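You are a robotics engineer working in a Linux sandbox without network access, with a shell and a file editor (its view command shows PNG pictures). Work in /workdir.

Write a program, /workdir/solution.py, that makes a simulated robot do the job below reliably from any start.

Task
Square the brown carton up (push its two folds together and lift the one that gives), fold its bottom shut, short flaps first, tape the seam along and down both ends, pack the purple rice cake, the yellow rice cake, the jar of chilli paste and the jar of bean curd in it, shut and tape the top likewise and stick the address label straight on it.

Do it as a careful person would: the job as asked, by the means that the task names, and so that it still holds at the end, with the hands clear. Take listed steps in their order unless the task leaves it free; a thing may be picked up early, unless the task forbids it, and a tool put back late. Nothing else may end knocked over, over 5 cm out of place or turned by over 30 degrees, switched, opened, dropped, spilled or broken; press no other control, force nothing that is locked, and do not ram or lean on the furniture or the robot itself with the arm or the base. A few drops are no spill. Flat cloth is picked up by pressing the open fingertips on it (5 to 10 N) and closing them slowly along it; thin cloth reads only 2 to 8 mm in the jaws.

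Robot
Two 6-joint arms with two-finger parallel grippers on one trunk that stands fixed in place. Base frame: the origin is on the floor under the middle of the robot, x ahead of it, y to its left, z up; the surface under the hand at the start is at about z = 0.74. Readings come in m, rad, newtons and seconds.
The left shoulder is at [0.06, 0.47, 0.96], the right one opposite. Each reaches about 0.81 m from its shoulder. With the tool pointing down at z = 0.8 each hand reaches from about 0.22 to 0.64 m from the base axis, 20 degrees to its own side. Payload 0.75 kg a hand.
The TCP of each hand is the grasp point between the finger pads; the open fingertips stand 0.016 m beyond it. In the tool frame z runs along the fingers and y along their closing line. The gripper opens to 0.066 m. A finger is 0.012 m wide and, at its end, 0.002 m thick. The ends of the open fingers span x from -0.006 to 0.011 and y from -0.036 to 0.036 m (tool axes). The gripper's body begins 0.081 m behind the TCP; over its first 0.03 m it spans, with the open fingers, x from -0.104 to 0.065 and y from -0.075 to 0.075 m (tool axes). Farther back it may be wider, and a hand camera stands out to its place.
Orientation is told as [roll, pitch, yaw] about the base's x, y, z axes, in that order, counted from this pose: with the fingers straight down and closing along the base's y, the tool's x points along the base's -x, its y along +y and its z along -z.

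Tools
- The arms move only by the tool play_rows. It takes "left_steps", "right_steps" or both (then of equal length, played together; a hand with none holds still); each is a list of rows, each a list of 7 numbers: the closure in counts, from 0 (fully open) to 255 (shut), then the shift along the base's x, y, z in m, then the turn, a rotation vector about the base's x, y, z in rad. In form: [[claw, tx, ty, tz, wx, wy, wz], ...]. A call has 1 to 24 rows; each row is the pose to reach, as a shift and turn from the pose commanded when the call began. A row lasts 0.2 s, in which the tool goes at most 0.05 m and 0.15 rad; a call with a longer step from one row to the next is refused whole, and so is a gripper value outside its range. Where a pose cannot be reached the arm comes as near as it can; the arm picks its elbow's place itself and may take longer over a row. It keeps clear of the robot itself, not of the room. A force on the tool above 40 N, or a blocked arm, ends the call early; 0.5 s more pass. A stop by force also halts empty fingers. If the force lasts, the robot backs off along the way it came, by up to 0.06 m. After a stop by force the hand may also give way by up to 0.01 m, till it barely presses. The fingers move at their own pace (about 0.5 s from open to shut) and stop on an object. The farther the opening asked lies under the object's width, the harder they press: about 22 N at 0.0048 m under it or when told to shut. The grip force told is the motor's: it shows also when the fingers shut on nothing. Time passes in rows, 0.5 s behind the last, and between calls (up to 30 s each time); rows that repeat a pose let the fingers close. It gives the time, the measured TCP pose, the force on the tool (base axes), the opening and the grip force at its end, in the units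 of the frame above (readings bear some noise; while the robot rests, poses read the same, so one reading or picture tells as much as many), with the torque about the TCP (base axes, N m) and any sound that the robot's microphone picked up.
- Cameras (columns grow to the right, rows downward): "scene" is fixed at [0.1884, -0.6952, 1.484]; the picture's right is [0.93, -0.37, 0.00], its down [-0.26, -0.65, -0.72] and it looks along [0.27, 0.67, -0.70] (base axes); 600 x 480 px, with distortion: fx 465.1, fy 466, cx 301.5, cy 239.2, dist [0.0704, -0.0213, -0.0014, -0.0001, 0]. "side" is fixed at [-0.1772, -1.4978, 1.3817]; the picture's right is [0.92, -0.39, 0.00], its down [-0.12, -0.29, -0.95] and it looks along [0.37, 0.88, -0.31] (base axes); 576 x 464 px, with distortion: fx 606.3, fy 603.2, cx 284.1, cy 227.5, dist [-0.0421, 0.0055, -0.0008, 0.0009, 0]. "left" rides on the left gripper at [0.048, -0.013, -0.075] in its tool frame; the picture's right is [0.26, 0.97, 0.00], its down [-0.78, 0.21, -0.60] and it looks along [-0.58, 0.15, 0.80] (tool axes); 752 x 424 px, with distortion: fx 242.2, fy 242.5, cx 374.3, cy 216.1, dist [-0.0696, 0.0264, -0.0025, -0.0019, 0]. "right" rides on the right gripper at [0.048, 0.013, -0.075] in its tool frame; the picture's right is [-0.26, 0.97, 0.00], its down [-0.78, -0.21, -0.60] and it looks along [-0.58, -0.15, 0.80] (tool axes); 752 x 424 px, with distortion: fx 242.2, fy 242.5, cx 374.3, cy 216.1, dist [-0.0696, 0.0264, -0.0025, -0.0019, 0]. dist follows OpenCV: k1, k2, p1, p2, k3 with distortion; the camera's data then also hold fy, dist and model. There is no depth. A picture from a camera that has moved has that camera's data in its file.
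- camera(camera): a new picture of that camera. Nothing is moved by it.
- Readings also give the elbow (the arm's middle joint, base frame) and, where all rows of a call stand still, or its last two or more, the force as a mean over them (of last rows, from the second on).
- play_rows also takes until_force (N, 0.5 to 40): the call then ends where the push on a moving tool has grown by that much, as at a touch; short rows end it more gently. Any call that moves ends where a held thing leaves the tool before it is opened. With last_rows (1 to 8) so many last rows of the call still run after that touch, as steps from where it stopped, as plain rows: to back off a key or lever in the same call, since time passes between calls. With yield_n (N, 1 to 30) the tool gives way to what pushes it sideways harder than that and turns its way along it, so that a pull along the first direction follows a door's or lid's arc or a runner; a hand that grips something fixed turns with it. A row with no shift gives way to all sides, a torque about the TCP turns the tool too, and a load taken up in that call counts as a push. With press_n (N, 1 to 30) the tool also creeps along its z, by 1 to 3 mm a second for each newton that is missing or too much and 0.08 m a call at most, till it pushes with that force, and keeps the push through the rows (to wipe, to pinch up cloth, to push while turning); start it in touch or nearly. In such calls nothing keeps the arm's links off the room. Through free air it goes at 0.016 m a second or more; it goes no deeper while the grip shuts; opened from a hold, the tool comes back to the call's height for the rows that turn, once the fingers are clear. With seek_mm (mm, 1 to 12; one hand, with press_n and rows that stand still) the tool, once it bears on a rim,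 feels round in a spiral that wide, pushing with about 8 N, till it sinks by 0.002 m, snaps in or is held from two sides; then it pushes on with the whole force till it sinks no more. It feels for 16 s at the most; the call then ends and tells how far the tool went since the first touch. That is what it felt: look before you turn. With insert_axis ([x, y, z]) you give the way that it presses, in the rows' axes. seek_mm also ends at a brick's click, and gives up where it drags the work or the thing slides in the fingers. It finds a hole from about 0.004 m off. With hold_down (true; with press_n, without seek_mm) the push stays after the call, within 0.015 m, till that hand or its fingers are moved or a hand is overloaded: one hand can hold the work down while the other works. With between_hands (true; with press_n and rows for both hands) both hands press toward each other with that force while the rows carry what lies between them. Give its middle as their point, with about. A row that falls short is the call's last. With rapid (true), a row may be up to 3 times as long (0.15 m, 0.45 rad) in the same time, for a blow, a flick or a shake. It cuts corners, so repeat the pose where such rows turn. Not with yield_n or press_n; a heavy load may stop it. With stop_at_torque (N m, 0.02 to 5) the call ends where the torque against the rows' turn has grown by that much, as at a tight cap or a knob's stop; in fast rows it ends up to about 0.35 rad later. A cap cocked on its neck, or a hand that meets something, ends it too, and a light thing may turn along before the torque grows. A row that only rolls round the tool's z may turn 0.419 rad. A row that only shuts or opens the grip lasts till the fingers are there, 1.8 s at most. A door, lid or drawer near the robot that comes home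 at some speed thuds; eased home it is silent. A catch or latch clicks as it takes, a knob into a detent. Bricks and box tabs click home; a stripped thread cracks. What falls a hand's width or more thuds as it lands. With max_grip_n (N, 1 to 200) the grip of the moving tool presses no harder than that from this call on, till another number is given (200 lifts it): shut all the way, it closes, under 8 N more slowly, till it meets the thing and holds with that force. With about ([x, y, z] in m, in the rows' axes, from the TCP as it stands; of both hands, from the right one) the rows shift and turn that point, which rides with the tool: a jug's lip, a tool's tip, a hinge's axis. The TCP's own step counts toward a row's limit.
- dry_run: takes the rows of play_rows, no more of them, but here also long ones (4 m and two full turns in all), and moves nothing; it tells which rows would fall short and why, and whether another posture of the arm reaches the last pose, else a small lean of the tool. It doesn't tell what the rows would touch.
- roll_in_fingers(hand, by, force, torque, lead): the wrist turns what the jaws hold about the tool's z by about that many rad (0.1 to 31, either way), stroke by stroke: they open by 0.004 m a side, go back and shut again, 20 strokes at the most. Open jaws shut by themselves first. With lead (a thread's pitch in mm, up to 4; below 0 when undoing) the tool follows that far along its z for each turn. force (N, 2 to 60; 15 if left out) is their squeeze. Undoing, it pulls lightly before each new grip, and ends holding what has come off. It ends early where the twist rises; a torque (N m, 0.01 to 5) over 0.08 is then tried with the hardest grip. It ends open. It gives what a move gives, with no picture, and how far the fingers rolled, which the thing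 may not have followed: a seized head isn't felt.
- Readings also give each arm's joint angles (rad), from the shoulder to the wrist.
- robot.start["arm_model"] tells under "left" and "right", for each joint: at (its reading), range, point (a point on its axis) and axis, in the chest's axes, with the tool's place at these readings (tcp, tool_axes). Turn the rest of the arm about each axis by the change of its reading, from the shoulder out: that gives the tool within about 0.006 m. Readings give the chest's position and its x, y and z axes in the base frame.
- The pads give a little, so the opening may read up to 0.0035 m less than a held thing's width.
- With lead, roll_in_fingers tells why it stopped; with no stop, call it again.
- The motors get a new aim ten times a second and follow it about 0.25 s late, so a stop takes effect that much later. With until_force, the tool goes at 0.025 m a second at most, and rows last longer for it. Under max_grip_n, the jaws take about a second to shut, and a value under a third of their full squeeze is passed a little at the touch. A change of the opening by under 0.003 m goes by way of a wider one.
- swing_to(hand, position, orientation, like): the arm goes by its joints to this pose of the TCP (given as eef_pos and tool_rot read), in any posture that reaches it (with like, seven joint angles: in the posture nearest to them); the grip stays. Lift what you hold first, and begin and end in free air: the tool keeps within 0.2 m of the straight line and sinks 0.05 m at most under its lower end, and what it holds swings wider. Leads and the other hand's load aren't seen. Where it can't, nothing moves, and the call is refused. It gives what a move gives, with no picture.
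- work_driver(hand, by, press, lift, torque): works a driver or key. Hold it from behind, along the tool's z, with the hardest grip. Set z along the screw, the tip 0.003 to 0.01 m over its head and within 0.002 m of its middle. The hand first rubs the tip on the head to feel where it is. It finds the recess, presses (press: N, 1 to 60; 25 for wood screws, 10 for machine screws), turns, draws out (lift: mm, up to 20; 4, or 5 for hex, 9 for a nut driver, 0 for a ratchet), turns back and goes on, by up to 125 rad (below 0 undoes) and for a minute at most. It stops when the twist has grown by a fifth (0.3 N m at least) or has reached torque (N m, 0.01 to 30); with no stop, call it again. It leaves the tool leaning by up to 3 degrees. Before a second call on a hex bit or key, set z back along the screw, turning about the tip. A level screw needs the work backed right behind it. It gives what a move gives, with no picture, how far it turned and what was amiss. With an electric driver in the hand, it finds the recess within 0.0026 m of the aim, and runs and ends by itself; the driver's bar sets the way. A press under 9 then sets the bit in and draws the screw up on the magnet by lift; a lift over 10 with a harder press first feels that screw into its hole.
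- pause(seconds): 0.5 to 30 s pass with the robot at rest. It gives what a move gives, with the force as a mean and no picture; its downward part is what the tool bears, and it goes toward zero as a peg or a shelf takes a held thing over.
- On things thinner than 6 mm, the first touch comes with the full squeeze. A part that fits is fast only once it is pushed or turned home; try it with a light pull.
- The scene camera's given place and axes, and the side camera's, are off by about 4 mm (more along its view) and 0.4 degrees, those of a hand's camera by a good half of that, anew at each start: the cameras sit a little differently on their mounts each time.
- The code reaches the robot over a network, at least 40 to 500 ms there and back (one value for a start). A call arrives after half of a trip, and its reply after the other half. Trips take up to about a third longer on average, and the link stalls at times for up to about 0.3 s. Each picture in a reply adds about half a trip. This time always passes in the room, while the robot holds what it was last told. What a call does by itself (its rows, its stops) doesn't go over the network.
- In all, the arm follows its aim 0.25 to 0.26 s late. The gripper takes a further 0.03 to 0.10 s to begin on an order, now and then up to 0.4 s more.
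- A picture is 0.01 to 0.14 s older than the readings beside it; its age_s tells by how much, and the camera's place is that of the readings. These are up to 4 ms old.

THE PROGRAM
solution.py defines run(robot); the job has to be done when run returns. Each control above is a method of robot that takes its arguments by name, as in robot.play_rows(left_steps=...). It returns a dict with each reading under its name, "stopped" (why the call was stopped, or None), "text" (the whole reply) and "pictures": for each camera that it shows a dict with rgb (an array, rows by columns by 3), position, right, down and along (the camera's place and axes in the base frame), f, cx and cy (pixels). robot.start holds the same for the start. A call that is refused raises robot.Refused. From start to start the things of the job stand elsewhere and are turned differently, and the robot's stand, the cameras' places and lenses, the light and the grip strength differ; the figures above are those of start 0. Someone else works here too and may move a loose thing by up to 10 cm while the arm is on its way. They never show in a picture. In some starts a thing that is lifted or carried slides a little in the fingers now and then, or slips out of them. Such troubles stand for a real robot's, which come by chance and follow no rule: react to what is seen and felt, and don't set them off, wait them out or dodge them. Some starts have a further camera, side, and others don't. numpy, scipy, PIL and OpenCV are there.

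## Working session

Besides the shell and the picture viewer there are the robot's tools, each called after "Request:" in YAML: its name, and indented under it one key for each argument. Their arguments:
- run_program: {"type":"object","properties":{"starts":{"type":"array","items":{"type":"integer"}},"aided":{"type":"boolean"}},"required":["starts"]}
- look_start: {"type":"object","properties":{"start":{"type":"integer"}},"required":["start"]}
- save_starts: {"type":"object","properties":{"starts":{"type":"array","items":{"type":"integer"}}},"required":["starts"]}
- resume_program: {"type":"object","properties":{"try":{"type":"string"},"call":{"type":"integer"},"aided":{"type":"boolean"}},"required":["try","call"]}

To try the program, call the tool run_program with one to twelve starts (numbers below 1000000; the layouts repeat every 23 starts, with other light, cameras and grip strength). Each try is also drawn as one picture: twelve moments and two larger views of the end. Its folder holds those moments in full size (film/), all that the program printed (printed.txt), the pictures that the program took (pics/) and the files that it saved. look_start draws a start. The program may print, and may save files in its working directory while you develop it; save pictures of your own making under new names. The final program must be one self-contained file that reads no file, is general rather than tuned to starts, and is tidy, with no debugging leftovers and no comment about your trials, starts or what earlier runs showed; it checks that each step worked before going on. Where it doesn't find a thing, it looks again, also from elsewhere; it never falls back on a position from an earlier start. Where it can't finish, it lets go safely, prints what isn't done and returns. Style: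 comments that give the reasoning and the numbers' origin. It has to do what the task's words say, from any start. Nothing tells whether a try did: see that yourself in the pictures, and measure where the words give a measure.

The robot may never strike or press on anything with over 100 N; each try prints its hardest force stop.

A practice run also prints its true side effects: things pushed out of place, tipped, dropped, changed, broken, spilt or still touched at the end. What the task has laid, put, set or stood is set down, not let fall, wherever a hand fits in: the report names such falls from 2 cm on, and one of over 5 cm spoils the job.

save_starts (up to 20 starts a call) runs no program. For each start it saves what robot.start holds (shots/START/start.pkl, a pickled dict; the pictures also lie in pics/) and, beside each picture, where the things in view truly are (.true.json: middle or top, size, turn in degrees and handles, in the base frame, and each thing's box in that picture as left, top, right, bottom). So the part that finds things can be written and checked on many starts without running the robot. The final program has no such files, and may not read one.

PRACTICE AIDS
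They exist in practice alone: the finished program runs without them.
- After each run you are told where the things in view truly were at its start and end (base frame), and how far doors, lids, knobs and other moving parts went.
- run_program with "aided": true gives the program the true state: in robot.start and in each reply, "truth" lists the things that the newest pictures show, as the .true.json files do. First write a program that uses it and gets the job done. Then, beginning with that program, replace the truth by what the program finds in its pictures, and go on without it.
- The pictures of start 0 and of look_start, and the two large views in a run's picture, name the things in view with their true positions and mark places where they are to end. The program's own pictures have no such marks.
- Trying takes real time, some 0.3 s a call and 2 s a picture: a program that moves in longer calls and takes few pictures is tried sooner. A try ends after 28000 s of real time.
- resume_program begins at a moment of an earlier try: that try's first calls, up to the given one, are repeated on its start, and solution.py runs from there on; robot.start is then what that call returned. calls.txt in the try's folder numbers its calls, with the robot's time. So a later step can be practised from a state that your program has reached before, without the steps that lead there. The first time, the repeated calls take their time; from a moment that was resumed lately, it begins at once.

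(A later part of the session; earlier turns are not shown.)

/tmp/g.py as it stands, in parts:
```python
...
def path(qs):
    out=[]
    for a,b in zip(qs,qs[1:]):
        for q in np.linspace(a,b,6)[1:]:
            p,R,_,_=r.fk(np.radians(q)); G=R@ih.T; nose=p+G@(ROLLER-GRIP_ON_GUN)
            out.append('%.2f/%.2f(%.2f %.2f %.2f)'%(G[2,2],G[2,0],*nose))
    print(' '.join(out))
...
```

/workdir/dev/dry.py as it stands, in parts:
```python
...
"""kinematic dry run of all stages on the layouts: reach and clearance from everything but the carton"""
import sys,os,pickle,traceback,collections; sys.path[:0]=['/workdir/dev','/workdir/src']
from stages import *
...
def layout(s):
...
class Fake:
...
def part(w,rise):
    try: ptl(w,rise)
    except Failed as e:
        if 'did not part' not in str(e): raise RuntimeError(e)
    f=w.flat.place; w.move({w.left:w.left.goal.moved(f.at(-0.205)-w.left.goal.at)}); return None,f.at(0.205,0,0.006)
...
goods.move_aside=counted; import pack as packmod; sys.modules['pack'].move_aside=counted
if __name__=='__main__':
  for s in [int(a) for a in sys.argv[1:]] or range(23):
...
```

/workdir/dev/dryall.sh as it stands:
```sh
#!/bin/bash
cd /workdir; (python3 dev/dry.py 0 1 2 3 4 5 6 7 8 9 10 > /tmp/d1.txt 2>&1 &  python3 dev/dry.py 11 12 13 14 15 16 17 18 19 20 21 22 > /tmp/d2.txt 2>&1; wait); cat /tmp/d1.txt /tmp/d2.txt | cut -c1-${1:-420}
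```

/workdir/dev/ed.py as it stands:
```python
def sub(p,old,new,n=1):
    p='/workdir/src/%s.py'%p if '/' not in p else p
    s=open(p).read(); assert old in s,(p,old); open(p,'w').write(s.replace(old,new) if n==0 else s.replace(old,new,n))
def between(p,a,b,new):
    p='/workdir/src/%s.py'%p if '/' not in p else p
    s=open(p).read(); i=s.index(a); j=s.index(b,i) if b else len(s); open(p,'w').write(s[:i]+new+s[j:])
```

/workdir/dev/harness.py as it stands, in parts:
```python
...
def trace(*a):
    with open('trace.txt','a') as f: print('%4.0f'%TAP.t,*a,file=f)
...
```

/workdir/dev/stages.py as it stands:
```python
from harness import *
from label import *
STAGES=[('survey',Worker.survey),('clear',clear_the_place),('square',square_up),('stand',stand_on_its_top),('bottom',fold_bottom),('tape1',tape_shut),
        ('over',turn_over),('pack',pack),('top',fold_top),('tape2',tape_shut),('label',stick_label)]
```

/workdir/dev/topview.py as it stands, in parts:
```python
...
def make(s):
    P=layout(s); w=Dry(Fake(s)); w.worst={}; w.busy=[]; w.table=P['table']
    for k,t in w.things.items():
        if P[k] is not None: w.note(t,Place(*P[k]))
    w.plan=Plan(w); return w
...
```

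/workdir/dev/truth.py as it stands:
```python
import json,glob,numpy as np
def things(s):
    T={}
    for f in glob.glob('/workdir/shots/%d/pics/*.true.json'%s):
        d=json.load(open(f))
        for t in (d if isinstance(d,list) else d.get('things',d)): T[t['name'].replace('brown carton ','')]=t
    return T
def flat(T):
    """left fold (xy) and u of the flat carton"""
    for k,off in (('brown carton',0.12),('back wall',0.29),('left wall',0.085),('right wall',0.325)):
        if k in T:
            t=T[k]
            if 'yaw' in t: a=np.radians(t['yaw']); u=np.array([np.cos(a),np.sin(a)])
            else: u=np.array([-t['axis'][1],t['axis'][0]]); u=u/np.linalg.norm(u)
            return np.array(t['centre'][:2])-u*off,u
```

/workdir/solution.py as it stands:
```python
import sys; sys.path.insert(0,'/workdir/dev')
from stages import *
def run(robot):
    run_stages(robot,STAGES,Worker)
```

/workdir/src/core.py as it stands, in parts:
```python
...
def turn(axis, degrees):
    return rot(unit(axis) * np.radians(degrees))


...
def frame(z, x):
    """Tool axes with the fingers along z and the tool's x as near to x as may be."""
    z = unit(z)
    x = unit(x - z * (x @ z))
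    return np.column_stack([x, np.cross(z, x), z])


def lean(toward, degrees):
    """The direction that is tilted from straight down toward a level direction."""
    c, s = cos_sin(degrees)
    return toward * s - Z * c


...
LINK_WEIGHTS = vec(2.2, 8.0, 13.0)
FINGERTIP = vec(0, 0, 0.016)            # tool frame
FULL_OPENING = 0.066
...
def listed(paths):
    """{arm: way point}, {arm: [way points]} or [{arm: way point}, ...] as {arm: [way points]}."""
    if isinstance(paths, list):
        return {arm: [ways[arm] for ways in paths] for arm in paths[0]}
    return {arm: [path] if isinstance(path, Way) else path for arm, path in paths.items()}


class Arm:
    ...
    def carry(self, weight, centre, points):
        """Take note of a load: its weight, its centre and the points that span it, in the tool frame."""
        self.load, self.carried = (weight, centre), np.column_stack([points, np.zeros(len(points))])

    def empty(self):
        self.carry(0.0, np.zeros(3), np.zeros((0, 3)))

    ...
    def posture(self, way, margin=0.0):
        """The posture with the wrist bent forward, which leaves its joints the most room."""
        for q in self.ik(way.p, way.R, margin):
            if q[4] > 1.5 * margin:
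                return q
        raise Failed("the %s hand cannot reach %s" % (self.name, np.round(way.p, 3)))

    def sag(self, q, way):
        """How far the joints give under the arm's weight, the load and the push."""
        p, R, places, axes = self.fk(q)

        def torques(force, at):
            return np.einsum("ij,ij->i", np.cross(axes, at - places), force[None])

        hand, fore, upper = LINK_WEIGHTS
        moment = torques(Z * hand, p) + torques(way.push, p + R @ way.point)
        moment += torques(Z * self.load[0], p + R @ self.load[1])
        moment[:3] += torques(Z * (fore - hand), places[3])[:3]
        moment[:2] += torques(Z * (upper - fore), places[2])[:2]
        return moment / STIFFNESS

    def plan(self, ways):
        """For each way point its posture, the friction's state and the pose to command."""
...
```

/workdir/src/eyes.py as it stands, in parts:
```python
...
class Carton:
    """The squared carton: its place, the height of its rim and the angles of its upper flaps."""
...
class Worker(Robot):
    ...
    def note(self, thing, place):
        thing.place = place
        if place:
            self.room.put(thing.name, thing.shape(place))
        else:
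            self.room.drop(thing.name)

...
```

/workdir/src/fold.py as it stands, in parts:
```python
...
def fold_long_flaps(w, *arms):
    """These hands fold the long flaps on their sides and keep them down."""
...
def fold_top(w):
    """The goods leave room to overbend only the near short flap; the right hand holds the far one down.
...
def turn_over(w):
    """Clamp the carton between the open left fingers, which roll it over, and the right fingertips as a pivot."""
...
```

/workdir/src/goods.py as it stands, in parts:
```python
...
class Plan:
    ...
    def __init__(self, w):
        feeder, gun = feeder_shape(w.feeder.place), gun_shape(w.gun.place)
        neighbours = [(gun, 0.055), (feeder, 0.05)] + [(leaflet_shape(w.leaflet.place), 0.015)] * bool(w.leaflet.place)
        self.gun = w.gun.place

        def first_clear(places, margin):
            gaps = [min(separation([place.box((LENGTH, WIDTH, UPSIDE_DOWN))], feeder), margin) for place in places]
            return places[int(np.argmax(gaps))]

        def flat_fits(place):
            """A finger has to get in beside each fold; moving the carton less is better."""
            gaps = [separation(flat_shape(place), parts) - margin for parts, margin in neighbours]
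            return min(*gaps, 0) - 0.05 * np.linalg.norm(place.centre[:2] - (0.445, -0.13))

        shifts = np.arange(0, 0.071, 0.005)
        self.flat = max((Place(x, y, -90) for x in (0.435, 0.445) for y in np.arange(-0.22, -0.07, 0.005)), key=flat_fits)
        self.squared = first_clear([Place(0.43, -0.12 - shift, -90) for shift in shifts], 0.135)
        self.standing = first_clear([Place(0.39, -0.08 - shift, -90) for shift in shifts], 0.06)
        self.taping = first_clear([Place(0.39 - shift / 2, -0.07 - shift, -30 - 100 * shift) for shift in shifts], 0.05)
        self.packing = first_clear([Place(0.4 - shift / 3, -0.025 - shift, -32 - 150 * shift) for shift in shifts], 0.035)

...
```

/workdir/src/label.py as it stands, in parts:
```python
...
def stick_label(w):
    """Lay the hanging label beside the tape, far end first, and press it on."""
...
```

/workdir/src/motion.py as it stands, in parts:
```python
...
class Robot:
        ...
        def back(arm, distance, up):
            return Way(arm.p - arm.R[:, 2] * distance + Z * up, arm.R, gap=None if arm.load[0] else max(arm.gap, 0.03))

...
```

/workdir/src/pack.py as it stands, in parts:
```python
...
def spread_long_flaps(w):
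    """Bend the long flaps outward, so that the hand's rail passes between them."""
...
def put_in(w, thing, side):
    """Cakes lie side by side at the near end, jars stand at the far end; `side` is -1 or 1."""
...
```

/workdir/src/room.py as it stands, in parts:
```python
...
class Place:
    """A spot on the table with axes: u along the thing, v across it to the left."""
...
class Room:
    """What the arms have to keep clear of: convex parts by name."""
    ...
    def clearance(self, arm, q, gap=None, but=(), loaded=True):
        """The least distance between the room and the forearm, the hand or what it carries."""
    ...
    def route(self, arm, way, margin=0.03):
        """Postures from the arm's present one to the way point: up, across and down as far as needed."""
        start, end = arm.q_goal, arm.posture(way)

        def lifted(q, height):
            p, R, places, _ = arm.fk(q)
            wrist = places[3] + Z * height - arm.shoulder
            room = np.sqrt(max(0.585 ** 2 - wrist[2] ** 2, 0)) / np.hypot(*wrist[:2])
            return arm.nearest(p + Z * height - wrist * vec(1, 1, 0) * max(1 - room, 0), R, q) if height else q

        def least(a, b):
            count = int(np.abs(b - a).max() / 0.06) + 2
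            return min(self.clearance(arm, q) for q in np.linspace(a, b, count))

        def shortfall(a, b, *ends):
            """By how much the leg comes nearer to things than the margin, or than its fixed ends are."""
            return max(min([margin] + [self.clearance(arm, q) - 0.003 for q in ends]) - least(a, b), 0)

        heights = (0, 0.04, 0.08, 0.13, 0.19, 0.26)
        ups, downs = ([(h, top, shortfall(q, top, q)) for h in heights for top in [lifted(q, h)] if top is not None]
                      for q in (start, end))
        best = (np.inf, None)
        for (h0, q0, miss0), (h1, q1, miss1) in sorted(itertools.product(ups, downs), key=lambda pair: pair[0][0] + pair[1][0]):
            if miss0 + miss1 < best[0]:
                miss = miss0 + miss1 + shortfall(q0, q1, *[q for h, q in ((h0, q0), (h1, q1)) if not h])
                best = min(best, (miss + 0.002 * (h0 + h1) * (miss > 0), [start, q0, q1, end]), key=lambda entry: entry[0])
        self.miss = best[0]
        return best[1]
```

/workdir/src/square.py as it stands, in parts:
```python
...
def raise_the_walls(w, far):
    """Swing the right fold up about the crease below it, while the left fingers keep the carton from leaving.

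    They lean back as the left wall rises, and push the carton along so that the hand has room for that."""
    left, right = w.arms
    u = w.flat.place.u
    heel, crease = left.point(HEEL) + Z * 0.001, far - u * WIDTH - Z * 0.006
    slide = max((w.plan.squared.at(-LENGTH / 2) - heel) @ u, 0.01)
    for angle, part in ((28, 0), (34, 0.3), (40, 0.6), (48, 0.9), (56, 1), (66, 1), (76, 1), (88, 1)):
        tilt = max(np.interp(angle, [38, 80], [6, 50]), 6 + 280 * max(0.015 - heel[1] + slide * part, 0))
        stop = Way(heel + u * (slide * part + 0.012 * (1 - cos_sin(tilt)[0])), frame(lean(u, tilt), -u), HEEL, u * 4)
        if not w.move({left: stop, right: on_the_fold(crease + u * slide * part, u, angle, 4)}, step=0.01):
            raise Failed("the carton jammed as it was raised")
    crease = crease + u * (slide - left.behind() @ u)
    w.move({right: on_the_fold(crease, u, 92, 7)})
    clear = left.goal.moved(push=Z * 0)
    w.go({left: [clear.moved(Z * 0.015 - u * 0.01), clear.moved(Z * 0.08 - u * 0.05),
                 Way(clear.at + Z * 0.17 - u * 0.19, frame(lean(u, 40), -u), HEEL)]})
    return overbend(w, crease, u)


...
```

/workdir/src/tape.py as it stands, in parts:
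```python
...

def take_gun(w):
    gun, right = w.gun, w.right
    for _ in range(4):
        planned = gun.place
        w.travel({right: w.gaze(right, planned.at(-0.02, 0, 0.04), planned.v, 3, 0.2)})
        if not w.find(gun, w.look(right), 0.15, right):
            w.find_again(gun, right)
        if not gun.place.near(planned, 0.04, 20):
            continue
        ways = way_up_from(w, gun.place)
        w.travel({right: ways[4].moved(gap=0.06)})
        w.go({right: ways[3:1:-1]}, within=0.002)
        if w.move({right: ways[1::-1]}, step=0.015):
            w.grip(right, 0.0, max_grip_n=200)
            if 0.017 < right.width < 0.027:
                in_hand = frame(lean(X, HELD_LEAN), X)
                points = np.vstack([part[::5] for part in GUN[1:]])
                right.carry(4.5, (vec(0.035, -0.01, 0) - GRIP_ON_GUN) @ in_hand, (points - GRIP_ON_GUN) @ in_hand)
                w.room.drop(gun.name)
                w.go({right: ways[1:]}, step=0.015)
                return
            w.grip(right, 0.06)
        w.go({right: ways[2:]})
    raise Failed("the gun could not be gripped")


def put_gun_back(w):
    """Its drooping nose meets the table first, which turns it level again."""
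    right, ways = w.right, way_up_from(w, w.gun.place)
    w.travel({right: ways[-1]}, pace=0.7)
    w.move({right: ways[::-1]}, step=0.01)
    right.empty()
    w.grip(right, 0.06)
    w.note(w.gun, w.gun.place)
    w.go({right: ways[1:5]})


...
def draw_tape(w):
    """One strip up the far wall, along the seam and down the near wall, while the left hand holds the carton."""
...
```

```bash
cd /workdir; cat > dev/margins.py <<'E'
import sys; sys.path[:0]=['/workdir/dev','/workdir/src']
from dry import *
import fold,pack as P,tape,label
class M(Dry):
    def move(w,paths,**k):
        fr=[f for f in traceback.extract_stack() if f.filename.startswith('/workdir/src') and 'motion' not in f.filename and f.name[0]!='<'][-1]
        for a,ways in listed(paths).items():
            for way in ways:
                m=0.6058-np.linalg.norm(way.p-way.R[:,2]*HAND-a.shoulder); key=fr.name+'/'+a.name[0]
                if m<w.m.get(key,(9,))[0]: w.m[key]=(m,fr.lineno)
                qs=[q for q in a.ik(way.p,way.R,-0.3) if q[4]>0]
                if qs:
                    q=qs[0]; j=np.degrees(min(3.054-abs(q[3]),3.054-abs(q[5]),q[4],2.199-q[4])); w.j[key]=min(w.j.get(key,99),j)
                    w.c[key]=min(w.c.get(key,9),Room().clearance(a,q,way.gap))
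            a.goal=ways[-1]; a.p,a.R=a.goal.p,a.goal.R
        return True
    def go(w,paths,within=None,**k): w.move(paths)
    def travel(w,ways,pace=1): w.move(ways)
    def stand_back(w,*a): return []
    def rest(w,*a): pass
def trial(kind,pl,pl2=None):
    w=M(Fake(16)); w.m={}; w.j={}; w.c={}; L=layout(16)
    for k,t in w.things.items(): w.note(t,Place(*L[k]))
    w.plan=copy.copy(PLAN)
    gun=lambda: w.right.carry(4.5,Z*0,(np.vstack([part[::5] for part in GUN[1:]])-GRIP_ON_GUN)@frame(lean(X,52),X))
    if kind=='down':
        w.carton=Carton(pl,UPSIDE_DOWN); fold_long_flaps(w,*w.arms); gun(); draw_tape(w); w.right.empty(); w.plan.packing=pl2; turn_over(w)
    else:
        w.carton=Carton(pl,UPRIGHT); spread_long_flaps(w)
        for t,s in zip(w.goods,(-1,1,-1,1)): put_in(w,t,s)
        fold_top(w); gun(); draw_tape(w); w.right.empty(); label.take_label=lambda w:None; stick_label(w)
    print(pl.values,*['%s:%d %d'%(k,l,m*1e3) for k,(m,l) in w.m.items() if m<0.035],'|',*['%s %d'%(k,j) for k,j in w.j.items() if j<15],'|',*['%s %d'%(k,c*1e3) for k,c in w.c.items() if c<0.012])
if __name__=='__main__':
    from topview import make
    PLAN=make(16).plan
    for a in ((0.39,-0.07,-30),(0.38,-0.07,-35),(0.38,-0.05,-35),(0.38,-0.09,-35),(0.37,-0.11,-35),(0.37,-0.07,-30)): trial('down',Place(*a),Place(0.4,-0.04,-32))
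    for a in ((0.4,-0.025,-32),(0.4,-0.04,-32),(0.4,-0.04,-28),(0.41,-0.04,-35),(0.39,-0.055,-30),(0.39,-0.08,-32),(0.39,-0.08,-40)): trial('up',Place(*a))
E
python3 dev/margins.py
```

```text
[  0.39  -0.07 -30.  ] fold_long_flaps/l:46 34 draw_tape/l:139 33 draw_tape/r:122 14 | |
[  0.38  -0.07 -35.  ] fold_long_flaps/l:43 27 draw_tape/l:139 27 draw_tape/r:138 18 | |
[  0.38  -0.05 -35.  ] draw_tape/r:138 2 | |
[  0.38  -0.09 -35.  ] fold_long_flaps/l:46 15 draw_tape/l:139 14 draw_tape/r:138 34 | |
[  0.37  -0.11 -35.  ] fold_long_flaps/l:46 8 draw_tape/l:139 6 | | turn_over/r 2
[  0.37  -0.07 -30.  ] draw_tape/r:122 30 | |
[  0.4    -0.025 -32.   ] put_in/l:38 27 press/r:43 34 | draw_tape/l 14 stick_label/l 7 |
[  0.4   -0.04 -32.  ] put_in/l:38 14 | stick_label/l 4 |
[  0.4   -0.04 -28.  ] put_in/l:38 13 draw_tape/r:116 23 | stick_label/l 4 | draw_tape/l 10
[  0.41  -0.04 -35.  ] put_in/l:38 10 draw_tape/r:131 33 | draw_tape/l 13 stick_label/l 3 |
[  0.39   -0.055 -30.   ] put_in/l:38 6 | stick_label/l 3 | draw_tape/l 3 stick_label/l 11
[  0.39  -0.08 -32.  ] spread_long_flaps/l:17 21 put_in/l:38 -14 | stick_label/l -1 | draw_tape/l 6
[  0.39  -0.08 -40.  ] spread_long_flaps/l:17 12 put_in/l:38 -12 fold_long_flaps/l:43 12 leave_long_flaps/l:53 17 draw_tape/l:139 27 | draw_tape/l 14 stick_label/l -4 |
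```

```bash
cd /workdir; python3 - <<'E'
import sys; sys.path.insert(0,'/workdir/dev')
from ed import *
sub('core','''    def sag(self, q, way):''','''    def eased(self, way):
        """The way point with the hand leant toward the shoulder, by up to 12 degrees, if the arm is too short."""
        to_wrist, to_shoulder = way.p - way.R[:, 2] * HAND - way.at, self.shoulder - way.at
        a, b = np.linalg.norm(to_wrist), np.linalg.norm(to_shoulder)
        now, needed = np.degrees(np.arccos(np.clip([to_wrist @ to_shoulder, (a * a + b * b - REACH ** 2) / 2], -a * b, a * b) / (a * b)))
        if now <= needed:
            return way
        return Way(way.at, turn(np.cross(to_wrist, to_shoulder), min(now - needed, 12)) @ way.R, way.point, way.push, way.gap)

    def sag(self, q, way):''')
sub('core','''        for way in ways:
            new = self.nearest''','''        for way in map(self.eased, ways):
            new = self.nearest''')
sub('core','FINGERTIP = vec','REACH = 0.592                          # from the shoulder to the wrist, with the elbow still bent\nFINGERTIP = vec')
sub('room','start, end = arm.q_goal, arm.posture(way)','start, end = arm.q_goal, arm.posture(arm.eased(way))')
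sub('goods','Place(0.39 - shift / 2, -0.07 - shift, -30 - 100 * shift)','Place(0.382 - shift / 5, -0.07 - shift, -31 - 50 * shift)')
sub('goods','Place(0.4 - shift / 3, -0.025 - shift, -32 - 150 * shift)','Place(0.4 - shift / 5, -0.025 - shift, -32 - 100 * shift)')
sub('square','        tilt = max(np.interp(angle, [38, 80], [6, 50]), 6 + 280 * max(0.015 - heel[1] + slide * part, 0))\n','        tilt = np.interp(angle, [38, 80], [6, 50])\n')
sub('tape','''def take_gun(w):''','''def hanging(w):
    """The gun with its nose down in front of the shoulder: on the way through here it never lies on its back."""
    return {w.right: Way(*w.right.fk(np.radians([5, 15, 65, 35, 75, -35]))[:2])}


def take_gun(w):''')
sub('tape','''                w.go({right: ways[1:]}, step=0.015)
''','''                w.go({right: ways[1:]}, step=0.015)
                w.travel(hanging(w), pace=0.7)
''')
sub('tape','''    w.travel({right: ways[-1]}, pace=0.7)
''','''    w.travel(hanging(w), pace=0.7)
    w.travel({right: ways[-1]}, pace=0.7)
''')
E
export OMP_NUM_THREADS=1; time JOLT=1 dev/dryall.sh | grep -E "FAILED|route"
```

```text
2 t=684 flat -0.17 pack -0.075 FAILED label Failed('the left hand cannot reach [ 0.402 -0.019  0.966]') ['label:46', 'motion:102', 'dry:53'] | square_up/l/feeder -5 take_label/l/slab -25
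real	2m21.091s
user	4m31.209s
sys	0m0.898s
```

Request:
run_program:
  starts: [16,1,3,4]
  aided: true

```text
start 16: the program ran to its end; ended at 333 s after 201 calls; force stops 0; side effects: pc carton back bottom is still touched; pc gun is still touched; pc carton front bottom is still touched; picture: runs/069_start16/film.png
truly, at the start (base frame, m): brown carton middle [0.41, -0.015, 0.742], turned -90.0 degrees; purple rice cake middle [0.335, 0.185, 0.758], turned -87.0 degrees; brown carton inside top [0.36, -0.015, 0.828], turned -90.0 degrees; yellow rice cake middle [0.302, 0.298, 0.758], turned -35.0 degrees; jar of chilli paste middle [0.42, 0.278, 0.769], turned 174.0 degrees; jar of bean curd middle [0.616, 0.156, 0.769], turned 180.0 degrees; address label middle [0.515, 0.285, 0.815], turned -90.0 degrees; brown carton left bottom flap middle [0.315, 0.02, 0.749], turned to 0.0 degrees (shut 90.0, open 0.0); brown carton front bottom flap middle [0.311, -0.015, 0.742], turned to 0.0 degrees (shut 90.0, open 0.0); brown carton left wall middle [0.41, 0.02, 0.749], turned to 2.0 degrees (shut 90.0, open 0.0); brown carton back bottom flap middle [0.311, -0.185, 0.752], turned to 0.0 degrees (shut 90.0, open 0.0); brown carton back wall middle [0.41, -0.185, 0.752], turned to 178.0 degrees (shut 90.0, open 0.0); brown carton left top flap middle [0.505, 0.02, 0.749], turned to 0.0 degrees (shut 90.0, open 0.0); brown carton front top flap middle [0.509, -0.015, 0.742], turned to 0.0 degrees (shut 90.0, open 0.0); brown carton right bottom flap middle [0.315, -0.22, 0.745], turned to -0.0 degrees (shut 90.0, open 0.0); brown carton right wall middle [0.41, -0.22, 0.745], turned to 2.0 degrees (shut 90.0, open 0.0)
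truly, at the end (base frame, m): brown carton middle [0.327, -0.027, 0.882], turned -42.0 degrees; purple rice cake middle [0.401, 0.42, 0.758], turned 178.0 degrees; brown carton inside top [0.386, 0.037, 0.932], turned -42.0 degrees; yellow rice cake middle [0.302, 0.301, 0.758], turned -38.0 degrees; jar of chilli paste middle [0.422, 0.283, 0.769], turned 180.0 degrees; jar of bean curd middle [0.616, 0.156, 0.769], turned 180.0 degrees; address label middle [0.515, 0.285, 0.815], turned -90.0 degrees; brown carton right bottom flap middle [0.445, -0.016, 0.93], turned to 94.6 degrees (shut 90.0, open 0.0); brown carton back bottom flap middle [0.416, 0.069, 0.937], turned to 90.5 degrees (shut 90.0, open 0.0); red tape gun middle [0.232, 0.035, 1.042], turned -49.0 degrees; brown carton right wall middle [0.476, -0.045, 0.881], turned to 89.6 degrees (shut 90.0, open 0.0); brown carton front bottom flap middle [0.35, -0.003, 0.965], turned to 50.7 degrees (shut 90.0, open 0.0); brown carton back wall middle [0.445, 0.101, 0.882], turned to 90.4 degrees (shut 90.0, open 0.0); brown carton left bottom flap middle [0.328, 0.089, 0.932], turned to 93.5 degrees (shut 90.0, open 0.0); brown carton right top flap middle [0.476, -0.045, 0.786], turned to 0.0 degrees (shut 90.0, open 0.0); brown carton back top flap middle [0.445, 0.102, 0.783], turned to -1.1 degrees (shut 90.0, open 0.0)
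truly, parts that move: brown carton left bottom flap turns from 90 (shut) to 0 (open) degrees: 0 at the start, -2.3 to 155.5 on the way, 93.5 at the end; brown carton front bottom flap turns from 90 (shut) to 0 (open) degrees: 0 at the start, -3.1 to 90.4 on the way, 50.7 at the end; brown carton left wall turns from 90 (shut) to 0 (open) degrees: 2 at the start, 2 to 135 on the way, 88.2 at the end; brown carton back bottom flap turns from 90 (shut) to 0 (open) degrees: 0 at the start, -1.4 to 90.5 on the way, 90.5 at the end; brown carton back wall turns from 90 (shut) to 0 (open) degrees: 178 at the start, 45 to 178 on the way, 90.4 at the end; brown carton left top flap turns from 90 (shut) to 0 (open) degrees: 0 at the start, 0 to 0 on the way, 0 at the end; brown carton front top flap turns from 90 (shut) to 0 (open) degrees: 0 at the start, -1.3 to 1.1 on the way, -0 at the end; brown carton right bottom flap turns from 90 (shut) to 0 (open) degrees: -0 at the start, -2.3 to 157.1 on the way, 94.6 at the end
survey@7 clear@20 square@84  140 (fit_carton:248) the carton does not look as it should
 140 carton fit FAILED [  0.39  -0.08 -90.     0.     0.     0.     0.  ] {'name': 'brown carton', 'centre': [0.379, -0.088, 0.742], 'size': [0.24, 0.111, 0.004], 'yaw': -88.0, 'tilt': 0, 'foot_top_z': [0.74, 0.743]} bbf=-0 btf=0 bw=95 lbf=-1 ltf=0 lw=85 rbf=-1 rtf=0 rw=85
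stand@108 bottom@143  332 (draw_tape:140) the roller did not find the near wall
 332 FAILED in tape1 Failed('the roller did not find the near wall') tape:152 tape:140
 332  l p443.1,-24.6,940.0 e5,3,0 F1,2,14 w66 | r p300.4,-1.1,910.4 e-3,-1,-7 F-2,5,-4 w22
 332 bbf=90 btf=-1 bw=90 fbf=51 lbf=94 rbf=95 rtf=0 rw=90

start 1: the program ran to its end; ended at 44 s after 29 calls; force stops 0; side effects: jar of chilli paste was let fall 3 cm into its place; picture: runs/069_start1/film.png
truly, at the start (base frame, m): brown carton middle [0.49, -0.014, 0.742], turned -104.0 degrees; purple rice cake middle [0.335, 0.185, 0.758], turned -87.0 degrees; brown carton inside top [0.442, -0.001, 0.828], turned -104.0 degrees; yellow rice cake middle [0.326, 0.344, 0.758], turned 178.0 degrees; jar of chilli paste middle [0.465, 0.172, 0.769], turned -90.0 degrees; jar of bean curd middle [0.539, 0.163, 0.769], turned -117.0 degrees; address label middle [0.515, 0.285, 0.815], turned -90.0 degrees; brown carton back bottom flap middle [0.352, -0.154, 0.752], turned to 0.0 degrees (shut 90.0, open 0.0); brown carton front bottom flap middle [0.394, 0.011, 0.742], turned to 0.0 degrees (shut 90.0, open 0.0); brown carton right bottom flap middle [0.347, -0.189, 0.745], turned to -0.0 degrees (shut 90.0, open 0.0); brown carton left bottom flap middle [0.406, 0.044, 0.749], turned to 0.0 degrees (shut 90.0, open 0.0); brown carton back wall middle [0.447, -0.178, 0.752], turned to 178.0 degrees (shut 90.0, open 0.0); brown carton right wall middle [0.439, -0.213, 0.745], turned to 2.0 degrees (shut 90.0, open 0.0); brown carton left wall middle [0.498, 0.02, 0.749], turned to 2.0 degrees (shut 90.0, open 0.0); label feeder middle [0.541, 0.285, 0.777], turned -90.0 degrees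; brown carton back top flap middle [0.543, -0.203, 0.752], turned to 0.0 degrees (shut 90.0, open 0.0)
truly, at the end (base frame, m): brown carton middle [0.49, -0.014, 0.742], turned -104.0 degrees; purple rice cake middle [0.447, 0.442, 0.758], turned -96.0 degrees; brown carton inside top [0.442, -0.001, 0.828], turned -104.0 degrees; yellow rice cake middle [0.326, 0.344, 0.758], turned 178.0 degrees; jar of chilli paste middle [0.45, 0.187, 0.769], turned -100.0 degrees; jar of bean curd middle [0.539, 0.163, 0.769], turned -117.0 degrees; address label middle [0.515, 0.285, 0.815], turned -90.0 degrees; label feeder middle [0.541, 0.285, 0.777], turned -90.0 degrees; brown carton left bottom flap middle [0.406, 0.044, 0.749], turned to 0.0 degrees (shut 90.0, open 0.0); brown carton left wall middle [0.498, 0.02, 0.749], turned to 2.0 degrees (shut 90.0, open 0.0); brown carton front bottom flap middle [0.394, 0.011, 0.742], turned to 0.0 degrees (shut 90.0, open 0.0); brown carton left top flap middle [0.59, -0.003, 0.749], turned to 0.0 degrees (shut 90.0, open 0.0); brown carton front top flap middle [0.585, -0.038, 0.742], turned to 0.0 degrees (shut 90.0, open 0.0); brown carton back bottom flap middle [0.352, -0.154, 0.752], turned to 0.0 degrees (shut 90.0, open 0.0); brown carton back wall middle [0.447, -0.178, 0.752], turned to 178.0 degrees (shut 90.0, open 0.0); red tape gun middle [0.424, -0.426, 0.769], turned 10.0 degrees
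truly, parts that move: brown carton back bottom flap turns from 90 (shut) to 0 (open) degrees: 0 at the start, 0 to 0 on the way, 0 at the end; brown carton front bottom flap turns from 90 (shut) to 0 (open) degrees: 0 at the start, 0 to 0 on the way, 0 at the end; brown carton right bottom flap turns from 90 (shut) to 0 (open) degrees: -0 at the start, -0 to -0 on the way, -0 at the end; brown carton left bottom flap turns from 90 (shut) to 0 (open) degrees: 0 at the start, 0 to 0 on the way, 0 at the end; brown carton back wall turns from 90 (shut) to 0 (open) degrees: 178 at the start, 178 to 178 on the way, 178 at the end; brown carton right wall turns from 90 (shut) to 0 (open) degrees: 2 at the start, 2 to 2 on the way, 2 at the end; brown carton left wall turns from 90 (shut) to 0 (open) degrees: 2 at the start, 2 to 2 on the way, 2 at the end; brown carton back top flap turns from 90 (shut) to 0 (open) degrees: 0 at the start, 0 to 0 on the way, 0 at the end
survey@7   18 find purple rice cake [0.33 0.17 6.69] err -10,-12,4 145/0.99
  44 ! set_aside:139 stopped in row 1 (left hand): the held thing left the tool; the commanded pose is now the measured one
  44 (set_aside:139) the left hand lost what it held
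  44 FAILED in clear Slipped('the left hand lost what it held') goods:161 goods:149 goods:139 motion:110 motion:71 harness:61 motion:50
  44  l p457.7,166.8,834.0 e0,0,0 F-1,-1,0 w0 | r p328.9,-371.3,1128.5 e0,0,0 F0,0,1 w66
  44 bbf=0 bw=178 fbf=0 ftf=0 lbf=0 ltf=0 lw=2

start 3: the program ran to its end; ended at 393 s after 215 calls; force stops 3, the hardest at 42 N; side effects: none; picture: runs/069_start3/film.png
truly, at the start (base frame, m): brown carton middle [0.46, -0.015, 0.742], turned -90.0 degrees; purple rice cake middle [0.385, 0.185, 0.758], turned -87.0 degrees; brown carton inside top [0.41, -0.015, 0.828], turned -90.0 degrees; yellow rice cake middle [0.373, 0.288, 0.758], turned 73.0 degrees; jar of chilli paste middle [0.515, 0.172, 0.769], turned -90.0 degrees; jar of bean curd middle [0.663, 0.153, 0.769], turned -59.0 degrees; address label middle [0.565, 0.285, 0.815], turned -90.0 degrees; brown carton front bottom flap middle [0.361, -0.015, 0.742], turned to 0.0 degrees (shut 90.0, open 0.0); brown carton left bottom flap middle [0.365, 0.02, 0.749], turned to 0.0 degrees (shut 90.0, open 0.0); brown carton back bottom flap middle [0.361, -0.185, 0.752], turned to 0.0 degrees (shut 90.0, open 0.0); label feeder middle [0.591, 0.285, 0.777], turned -90.0 degrees; brown carton right bottom flap middle [0.365, -0.22, 0.745], turned to -0.0 degrees (shut 90.0, open 0.0); brown carton left wall middle [0.46, 0.02, 0.749], turned to 2.0 degrees (shut 90.0, open 0.0); brown carton back wall middle [0.46, -0.185, 0.752], turned to 178.0 degrees (shut 90.0, open 0.0); brown carton right wall middle [0.46, -0.22, 0.745], turned to 2.0 degrees (shut 90.0, open 0.0); brown carton front top flap middle [0.559, -0.015, 0.742], turned to 0.0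 degrees (shut 90.0, open 0.0)
truly, at the end (base frame, m): brown carton middle [0.326, -0.142, 0.881], turned -34.0 degrees; purple rice cake middle [0.421, 0.418, 0.758], turned -123.0 degrees; brown carton inside top [0.375, -0.07, 0.931], turned -34.0 degrees; yellow rice cake middle [0.373, 0.288, 0.758], turned 73.0 degrees; jar of chilli paste middle [0.562, 0.436, 0.769], turned -137.0 degrees; jar of bean curd middle [0.487, 0.494, 0.769], turned -74.0 degrees; address label middle [0.565, 0.285, 0.815], turned -90.0 degrees; red tape gun middle [0.521, -0.399, 0.769], turned -10.0 degrees; brown carton back bottom flap middle [0.407, -0.029, 0.963], turned to 52.9 degrees (shut 90.0, open 0.0); brown carton left bottom flap middle [0.311, -0.027, 0.929], turned to 95.3 degrees (shut 90.0, open 0.0); brown carton front bottom flap middle [0.346, -0.113, 0.963], turned to 52.9 degrees (shut 90.0, open 0.0); brown carton left wall middle [0.276, -0.002, 0.881], turned to 88.8 degrees (shut 90.0, open 0.0); brown carton back wall middle [0.427, 0.0, 0.881], turned to 91.2 degrees (shut 90.0, open 0.0); brown carton right bottom flap middle [0.442, -0.115, 0.933], turned to 90.8 degrees (shut 90.0, open 0.0); brown carton right wall middle [0.477, -0.139, 0.881], turned to 88.8 degrees (shut 90.0, open 0.0); brown carton right top flap middle [0.477, -0.14, 0.787], turned to -0.0 degrees (shut 90.0, open 0.0)
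truly, parts that move: brown carton front bottom flap turns from 90 (shut) to 0 (open) degrees: 0 at the start, -0.4 to 90.5 on the way, 52.9 at the end; brown carton left bottom flap turns from 90 (shut) to 0 (open) degrees: 0 at the start, -4.2 to 158 on the way, 95.3 at the end; brown carton back bottom flap turns from 90 (shut) to 0 (open) degrees: 0 at the start, -1.5 to 90.4 on the way, 52.9 at the end; brown carton right bottom flap turns from 90 (shut) to 0 (open) degrees: -0 at the start, -6.6 to 150.8 on the way, 90.8 at the end; brown carton left wall turns from 90 (shut) to 0 (open) degrees: 2 at the start, 2 to 135 on the way, 88.8 at the end; brown carton back wall turns from 90 (shut) to 0 (open) degrees: 178 at the start, 45 to 178 on the way, 91.2 at the end; brown carton right wall turns from 90 (shut) to 0 (open) degrees: 2 at the start, 2 to 135 on the way, 88.8 at the end; brown carton front top flap turns from 90 (shut) to 0 (open) degrees: 0 at the start, 0 to 2.7 on the way, 2.2 at the end
survey@7 clear@38 square@100  176 (fit_carton:248) the carton does not look as it should
 176 carton fit FAILED [  0.39  -0.08 -90.     0.     0.     0.     0.  ] {'name': 'brown carton', 'centre': [0.396, -0.07, 0.742], 'size': [0.24, 0.111, 0.004], 'yaw': -94.0, 'tilt': 0, 'foot_top_z': [0.74, 0.743]} bbf=-0 btf=0 bw=96 lbf=-1 ltf=0 lw=84 rbf=-0 rtf=-0 rw=84
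 190 ! stand_on_its_top:174 stopped in row 1 (left hand): the held thing left the tool; the commanded pose is now the measured one
stand@126 bottom@160  302 ! take_gun:44 stopped in row 4 (right hand): the force on the tool passed its limit at 42 N (the readings are from after the stop); the commanded pose is now the measured one
 330 ! take_gun:44 stopped in row 4 (right hand): the force on the tool passed its limit at 41 N (the readings are from after the stop); the commanded pose is now the measured one
 359 ! take_gun:45 stopped in row 1 (right hand): the force on the tool passed its limit at 40 N (the readings are from after the stop); the commanded pose is now the measured one
 392 (take_gun:56) the gun could not be gripped
 392 FAILED in tape1 Failed('the gun could not be gripped') tape:151 tape:56
 392  l p290.0,46.1,1154.8 e0,0,0 F0,0,0 w66 | r p503.1,-440.7,872.3 e2,-1,3 F0,1,-2 w60
 392 bbf=53 bw=91 fbf=53 lbf=95 lw=89 rbf=91 rtf=-0 rw=89

start 4: the program ran to its end; ended at 389 s after 219 calls; force stops 0; side effects: pc carton left is still touched; pc carton left top is still touched; pc gun is still touched; pc carton right is still touched; picture: runs/069_start4/film.png
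truly, at the start (base frame, m): brown carton middle [0.315, -0.032, 0.742], turned -79.0 degrees; purple rice cake middle [0.32, 0.197, 0.758], turned -88.0 degrees; brown carton inside top [0.266, -0.041, 0.828], turned -79.0 degrees; yellow rice cake middle [0.268, 0.28, 0.758], turned -94.0 degrees; jar of chilli paste middle [0.431, 0.214, 0.769], turned -72.0 degrees; jar of bean curd middle [0.321, 0.364, 0.769], turned 152.0 degrees; address label middle [0.472, 0.325, 0.815], turned -90.0 degrees; brown carton left wall middle [0.308, 0.003, 0.749], turned to 2.0 degrees (shut 90.0, open 0.0); brown carton left top flap middle [0.402, 0.021, 0.749], turned to 0.0 degrees (shut 90.0, open 0.0); brown carton front top flap middle [0.412, -0.013, 0.742], turned to 0.0 degrees (shut 90.0, open 0.0); brown carton left bottom flap middle [0.215, -0.015, 0.749], turned to 0.0 degrees (shut 90.0, open 0.0); brown carton front bottom flap middle [0.218, -0.05, 0.742], turned to 0.0 degrees (shut 90.0, open 0.0); brown carton back wall middle [0.348, -0.198, 0.752], turned to 178.0 degrees (shut 90.0, open 0.0); brown carton back top flap middle [0.445, -0.179, 0.752], turned to 0.0 degrees (shut 90.0, open 0.0); brown carton right wall middle [0.354, -0.233, 0.745], turned to 2.0 degrees (shut 90.0, open 0.0); label feeder middle [0.498, 0.325, 0.777], turned -90.0 degrees
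truly, at the end (base frame, m): purple rice cake middle [0.507, 0.481, 0.758], turned -94.0 degrees; brown carton inside top [0.289, 0.041, 0.95], turned -2.0 degrees; yellow rice cake middle [0.318, 0.262, 0.758], turned -125.0 degrees; jar of chilli paste middle [0.367, 0.461, 0.769], turned -114.0 degrees; jar of bean curd middle [0.321, 0.365, 0.769], turned 152.0 degrees; address label middle [0.472, 0.325, 0.815], turned -90.0 degrees; brown carton right wall middle [0.412, 0.041, 0.913], turned to 92.2 degrees (shut 90.0, open 0.0); red tape gun middle [0.244, 0.049, 1.082], turned -26.0 degrees; brown carton right bottom flap middle [0.364, 0.036, 0.958], turned to 92.2 degrees (shut 90.0, open 0.0); brown carton right top flap middle [0.422, 0.052, 0.819], turned to 0.1 degrees (shut 90.0, open 0.0); brown carton left bottom flap middle [0.207, 0.046, 0.943], turned to 90.1 degrees (shut 90.0, open 0.0); brown carton back bottom flap middle [0.283, 0.084, 0.96], turned to 90.1 degrees (shut 90.0, open 0.0); brown carton front bottom flap middle [0.287, -0.003, 0.95], turned to 90.3 degrees (shut 90.0, open 0.0); brown carton back wall middle [0.29, 0.133, 0.91], turned to 87.9 degrees (shut 90.0, open 0.0); brown carton left wall middle [0.17, 0.052, 0.888], turned to 92.2 degrees (shut 90.0, open 0.0); brown carton back top flap middle [0.301, 0.144, 0.812], turned to -0.0 degrees (shut 90.0, open 0.0)
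truly, parts that move: brown carton left wall turns from 90 (shut) to 0 (open) degrees: 2 at the start, 2 to 135 on the way, 92.2 at the end; brown carton left top flap turns from 90 (shut) to 0 (open) degrees: 0 at the start, 0 to 0 on the way, 0 at the end; brown carton front top flap turns from 90 (shut) to 0 (open) degrees: 0 at the start, -3.5 to 1.6 on the way, -0.6 at the end; brown carton left bottom flap turns from 90 (shut) to 0 (open) degrees: 0 at the start, -1.3 to 149.6 on the way, 90.1 at the end; brown carton front bottom flap turns from 90 (shut) to 0 (open) degrees: 0 at the start, -4.1 to 90.3 on the way, 90.3 at the end; brown carton back wall turns from 90 (shut) to 0 (open) degrees: 178 at the start, 45 to 178 on the way, 87.9 at the end; brown carton back top flap turns from 90 (shut) to 0 (open) degrees: 0 at the start, -2.8 to 4.4 on the way, -0 at the end; brown carton right wall turns from 90 (shut) to 0 (open) degrees: 2 at the start, 2 to 135 on the way, 92.2 at the end
survey@7 clear@40 square@101 stand@113 bottom@158  387 (draw_tape:140) the roller did not find the near wall
 387 FAILED in tape1 Failed('the roller did not find the near wall') tape:152 tape:140
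 387  l p466.0,10.6,916.6 e26,28,-23 F8,3,1 w64 | r p310.4,6.1,939.9 e6,2,23 F-1,5,4 w23
 387 bbf=90 btf=-0 bw=88 fbf=90 lbf=90 lw=92 rbf=92 rtf=0 rw=92
```

```bash
cd /workdir; cat > dev/tr.sh <<'E'
#!/bin/bash
# tr.sh RUN_START pattern
grep -E "$2" /workdir/runs/${1/_/_start}/trace.txt | cut -c1-${3:-200}
E
chmod +x dev/tr.sh; dev/tr.sh 069_16 "stand_on|carton" | head -42; dev/tr.sh 069_3 "stand_on" | head -12;  dev/tr.sh 069_4 "stand_on" | head -12; cat runs/038*/solution.py | head -40
```

```text
   5 find flat carton [  0.41  -0.1  -88.57] err 2,3,1 810/0.92
  51 find flat carton [  0.44  -0.08 -88.95] err -1,6,1 440/0.99
  55 find flat carton [  0.45  -0.09 -89.11] err 2,1,1 447/0.95
 118 carton [ 0.442 -0.132] [-89.  91.] 271/0.84 true u2 v1 yaw-1 tilt0 bbf=0 btf=0 bw=89 lbf=0 ltf=0 lw=91 rbf=0 rtf=0 rw=91
 122 #85 stand_on_its_top:171 l p267.6,-11.9,962.0 e-3,0,-5 F1,-5,1 w50 | r p273.4,-251.2,967.3 e0,1,1 F2,1,1 w50
 124 #86 stand_on_its_top:172 l p320.7,-11.7,834.9 e0,-1,0 F-1,0,1 w50 | r p323.0,-250.1,830.9 e-2,1,-4 F-1,1,1 w50
 125 #87 stand_on_its_top:172 r p324.2,-250.8,833.6 e0,0,-1 F1,1,-2 w50
 130 #88 stand_on_its_top:174 l p321.3,-10.6,831.4 e0,1,-4 F-1,0,1 w3 | r p325.0,-254.6,834.0 e0,-3,-1 F1,0,0 w3
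 134 #89 stand_on_its_top:175 l p387.7,38.5,1023.6 e-2,-1,-1 F-3,4,-2 w3 | r p392.4,-202.6,1025.1 e2,-3,0 F-2,-1,-2 w4
 135 #90 stand_on_its_top:177 l p387.7,38.4,997.2 e-2,-2,-7 F4,-7,0 w3 | r p392.7,-202.6,1003.8 e3,-3,0 F0,2,1 w4
 136 #91 stand_on_its_top:178 l p388.0,39.4,997.9 e-2,-1,-6 F3,-5,1 w30 | r p394.6,-205.2,1003.3 e5,-5,-1 F0,1,0 w30
 137 #92 stand_on_its_top:179 l p372.8,39.9,1045.7 e0,0,-5 F3,-4,2 w30 | r p377.0,-206.2,1051.4 e4,-6,0 F3,3,2 w30
 140 (fit_carton:248) the carton does not look as it should
 140 carton fit FAILED [  0.39  -0.08 -90.     0.     0.     0.     0.  ] {'name': 'brown carton', 'centre': [0.379, -0.088, 0.742], 'size': [0.24, 0.111, 0.004], 'yaw': -88.0, 'tilt': 0, 'foot_top_z'
 140 carton [ 0.375 -0.092] [-87.  85.] 367/0.98 true u-4 v4 yaw-1 tilt0 bbf=-0 btf=0 bw=95 lbf=-1 ltf=0 lw=85 rbf=-1 rtf=0 rw=85
 148 #97 stand_on_its_top:171 l p199.5,10.1,964.0 e0,-1,-3 F0,-1,1 w50 | r p211.5,-228.5,966.1 e0,0,-1 F0,2,0 w50
 150 #98 stand_on_its_top:172 l p250.5,14.6,834.9 e0,1,0 F0,0,1 w50 | r p261.3,-228.5,832.9 e-1,-2,-2 F0,0,1 w50
 150 #99 stand_on_its_top:172 r p263.2,-225.9,834.1 e1,0,-1 F0,0,-2 w50
 156 #100 stand_on_its_top:174 l p251.2,14.4,833.7 e1,1,-1 F-1,1,3 w3 | r p264.2,-225.1,836.1 e2,1,1 F1,-1,0 w4
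 160 #101 stand_on_its_top:175 l p387.7,39.4,1024.6 e-2,-1,0 F-4,4,-3 w3 | r p389.7,-200.0,1025.0 e0,0,0 F-2,-2,-2 w4
 161 #102 stand_on_its_top:177 l p389.2,39.1,1007.3 e-1,-1,3 F3,-5,5 w3 | r p392.2,-199.5,1007.7 e2,1,4 F0,0,4 w4
 163 #103 stand_on_its_top:178 l p388.6,40.3,1003.8 e-1,0,0 F3,-4,0 w30 | r p392.6,-199.3,1007.5 e3,1,4 F1,1,1 w30
 164 #104 stand_on_its_top:179 l p370.8,39.9,1046.9 e-2,0,-4 F2,-5,1 w30 | r p375.3,-200.3,1051.2 e2,0,0 F2,2,1 w30
 167 carton [ 0.397 -0.084] [-90. -10.  -8.  -2.  -2.] 309/0.84 true u-8 v-7 yaw1 tilt90 bbf=-0 bw=93 fbf=1 lbf=-1 ltf=0 lw=87 rbf=1 rtf=0 rw=87
 199 carton [ 0.397 -0.086] [-91.  90.  90.  -4.  -1.] 290/0.80 true u-7 v-2 yaw0 tilt90 bbf=-0 bw=92 fbf=-0 lbf=99 ltf=0 lw=88 rbf=99 rtf=0 rw=88
 215 carton [ 0.388 -0.067] [-34.  90.  90.  -1.  -1.] 352/0.93 true u-2 v1 yaw1 tilt90 bbf=-0 bw=92 fbf=-1 ftf=1 lbf=97 ltf=0 lw=88 rbf=97 rw=88
 243 carton [ 0.391 -0.061] [-35.  90.  90.  55.  50.] 405/0.90 true u0 v-4 yaw-0 tilt90 bbf=53 bw=92 fbf=53 ftf=-0 lbf=94 ltf=0 lw=88 rbf=95 rw=88
 157 #101 stand_on_its_top:171 l p280.9,-5.4,964.4 e0,-1,-2 F1,-5,0 w50 | r p278.9,-245.4,965.7 e1,-1,-1 F1,2,0 w50
 159 #102 stand_on_its_top:172 l p332.8,-2.9,833.8 e1,2,-1 F1,0,0 w50 | r p327.1,-246.3,832.5 e-2,-1,-2 F0,1,1 w50
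 160 #103 stand_on_its_top:172 l p331.9,-6.4,834.1 e0,-1,-1 F-1,4,1 w50 | r p328.4,-245.9,833.9 e0,-1,-1 F0,0,-2 w50
 165 #104 stand_on_its_top:174 l p329.0,-9.2,834.6 e-3,-4,0 F-1,1,0 w3 | r p329.6,-244.6,835.6 e1,1,1 F0,2,0 w5
 169 #105 stand_on_its_top:175 l p389.4,39.9,1024.6 e-1,0,0 F-3,5,-2 w3 | r p392.3,-202.1,1024.4 e2,-2,-1 F-2,-2,-2 w3
 170 #106 stand_on_its_top:177 l p390.1,39.4,999.2 e0,-1,-5 F4,-6,1 w3 | r p392.4,-202.4,1002.5 e2,-2,-2 F-1,0,2 w4
 172 #107 stand_on_its_top:178 l p389.7,39.7,999.9 e0,0,-4 F3,-4,1 w30 | r p392.4,-202.5,1002.2 e2,-3,-2 F0,1,2 w30
 173 #108 stand_on_its_top:179 l p371.0,37.2,1047.4 e-2,-3,-4 F3,-4,0 w30 | r p374.8,-203.1,1050.1 e2,-3,-1 F2,2,2 w30
 183 #113 stand_on_its_top:171 l p239.1,48.7,965.0 e0,0,-2 F0,-3,-1 w50 | r p216.0,-190.8,963.5 e0,-1,-3 F0,0,1 w50
 185 #114 stand_on_its_top:172 l p289.8,44.0,834.2 e0,0,-1 F0,-1,0 w50 | r p264.8,-195.9,832.6 e-1,-1,-2 F0,1,2 w50
 186 #115 stand_on_its_top:172 r p265.9,-195.9,834.7 e0,-1,0 F0,2,-2 w50
 190 ! stand_on_its_top:174 stopped in row 1 (left hand): the held thing left the tool; the commanded pose is now the measured one
 170 #102 stand_on_its_top:171 l p273.3,-16.4,964.7 e0,0,-2 F1,-4,-1 w50 | r p279.8,-257.3,966.0 e1,-1,-1 F1,2,1 w50
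 172 #103 stand_on_its_top:172 l p325.6,-15.1,834.5 e1,0,0 F0,0,1 w50 | r p327.7,-255.2,832.7 e-2,0,-2 F1,1,1 w50
 173 #104 stand_on_its_top:172 r p328.9,-256.3,833.9 e0,-1,-1 F0,2,-2 w50
 178 #105 stand_on_its_top:174 l p330.4,-10.8,831.4 e6,5,-4 F0,3,3 w3 | r p331.5,-262.6,834.1 e2,-7,-1 F1,-1,0 w5
 182 #106 stand_on_its_top:175 l p389.9,40.0,1027.9 e0,0,3 F-3,4,0 w3 | r p392.9,-205.8,1023.7 e3,-6,-1 F-3,-3,-2 w4
 184 #107 stand_on_its_top:177 l p389.9,39.4,1008.4 e0,-1,4 F3,-5,3 w4 | r p396.2,-206.2,1006.0 e6,-6,2 F1,1,4 w4
 185 #108 stand_on_its_top:178 l p389.8,39.6,1006.2 e0,0,2 F2,-3,2 w30 | r p395.6,-206.4,1002.3 e6,-6,-2 F0,0,1 w30
 186 #109 stand_on_its_top:179 l p371.8,36.3,1047.8 e-1,-4,-3 F1,-2,1 w30 | r p378.1,-205.7,1050.8 e5,-6,0 F3,2,2 w30
import sys; sys.path.insert(0,'/workdir/dev')
from dbg import *
from flip import *
def run(robot):
    b=Dev(robot); b.look('scene','side'); L,Rr=b.arms
    c=b.truth['brown carton']; u=turn(Z,c['yaw'])@X; v=np.cross(Z,u)
    for a in b.arms: a.adrift=True
    b.go({b.right: b.right.goal.moved(Z*0.03+u*0.03), b.left:b.left.goal.moved(Z*0.01)})
    stand_up(b,vec(*c['centre']),u,vec(0.38,-0.08,TABLE),-Y)
    b.look('side'); c=b.truth['brown carton']; u=turn(Z,c['yaw'])@X; v=np.cross(Z,u)
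    top=vec(*c['centre'])+v*WIDTH/2+Z*0.0555; print('top',top)
    b.mark('upside')
    def rep(tag):
        b.look('side'); b.angles('%s t%.0f'%(tag,b.t)); b.state('   ')
    def short(a,ang,r=0.06,F=0):
        i=u*a.side; c,s=cos_sin(ang); n=Z*s-i*c
        return Way(top-Z*0.004-i*LENGTH/2+(i*s+Z*c)*r+n*0.003, frame(lean(i,np.interp(ang,[60,150],[32,3])),i), vec(np.interp(ang,[60,120],[0.008,-0.006]),0,0.016),-n*F,gap=0.01)
    b.go_by_joints({a:short(a,-25).moved(Z*0.06-u*a.side*0.02,gap=0.01) for a in b.arms})
    b.go({a:short(a,-20) for a in b.arms},within=0.002); rep('ready')
    s=-10
    for e in (150,170):
        b.move({a:[short(a,t,F=3) for t in np.arange(s,e+1,10)] for a in b.arms},step=0.02); rep(('fold',e)); s=70
        if e==150: robot.pause(seconds=3); rep('held')
        b.move({a:[short(a,t) for t in np.arange(e,59,-10)] for a in b.arms},step=0.02); rep('back')
    b.mark('shorts',top=top,u=u)
    c=b.truth['brown carton']; u=turn(Z,c['yaw'])@X; v=np.cross(Z,u)
    top=vec(*c['centre'])+v*WIDTH/2+Z*0.0555
    def long(a,ang,r=0.065,F=0):
        i=v*a.side; c,s=cos_sin(ang)
        return Way(top-u*a.side*0.03-i*WIDTH/2+(i*s+Z*c)*r+(Z*s*0.003-i*c*0.008), frame(lean(u*a.side,40),Z), vec(0.0,0,0.016),(i*c-Z*s)*F,gap=0.0)
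    b.go({a:[a.goal.moved(Z*0.085-u*a.side*0.02), long(a,-20).moved(Z*0.05,gap=0), long(a,-20)] for a in b.arms},within=0.002); rep('ready')
    s=-20
    for e in (15,30,45,60,75,90):
        if not b.move({a:[long(a,t) for t in np.arange(s,e+1,5)] for a in b.arms},step=0.02): return
        rep(('fold',e)); s=e
        if abs(L.force[0])>15: return
    b.move({a:long(a,90,F=5) for a in b.arms}); rep('pressed')
    b.mark('longs',top=top,u=u)
```

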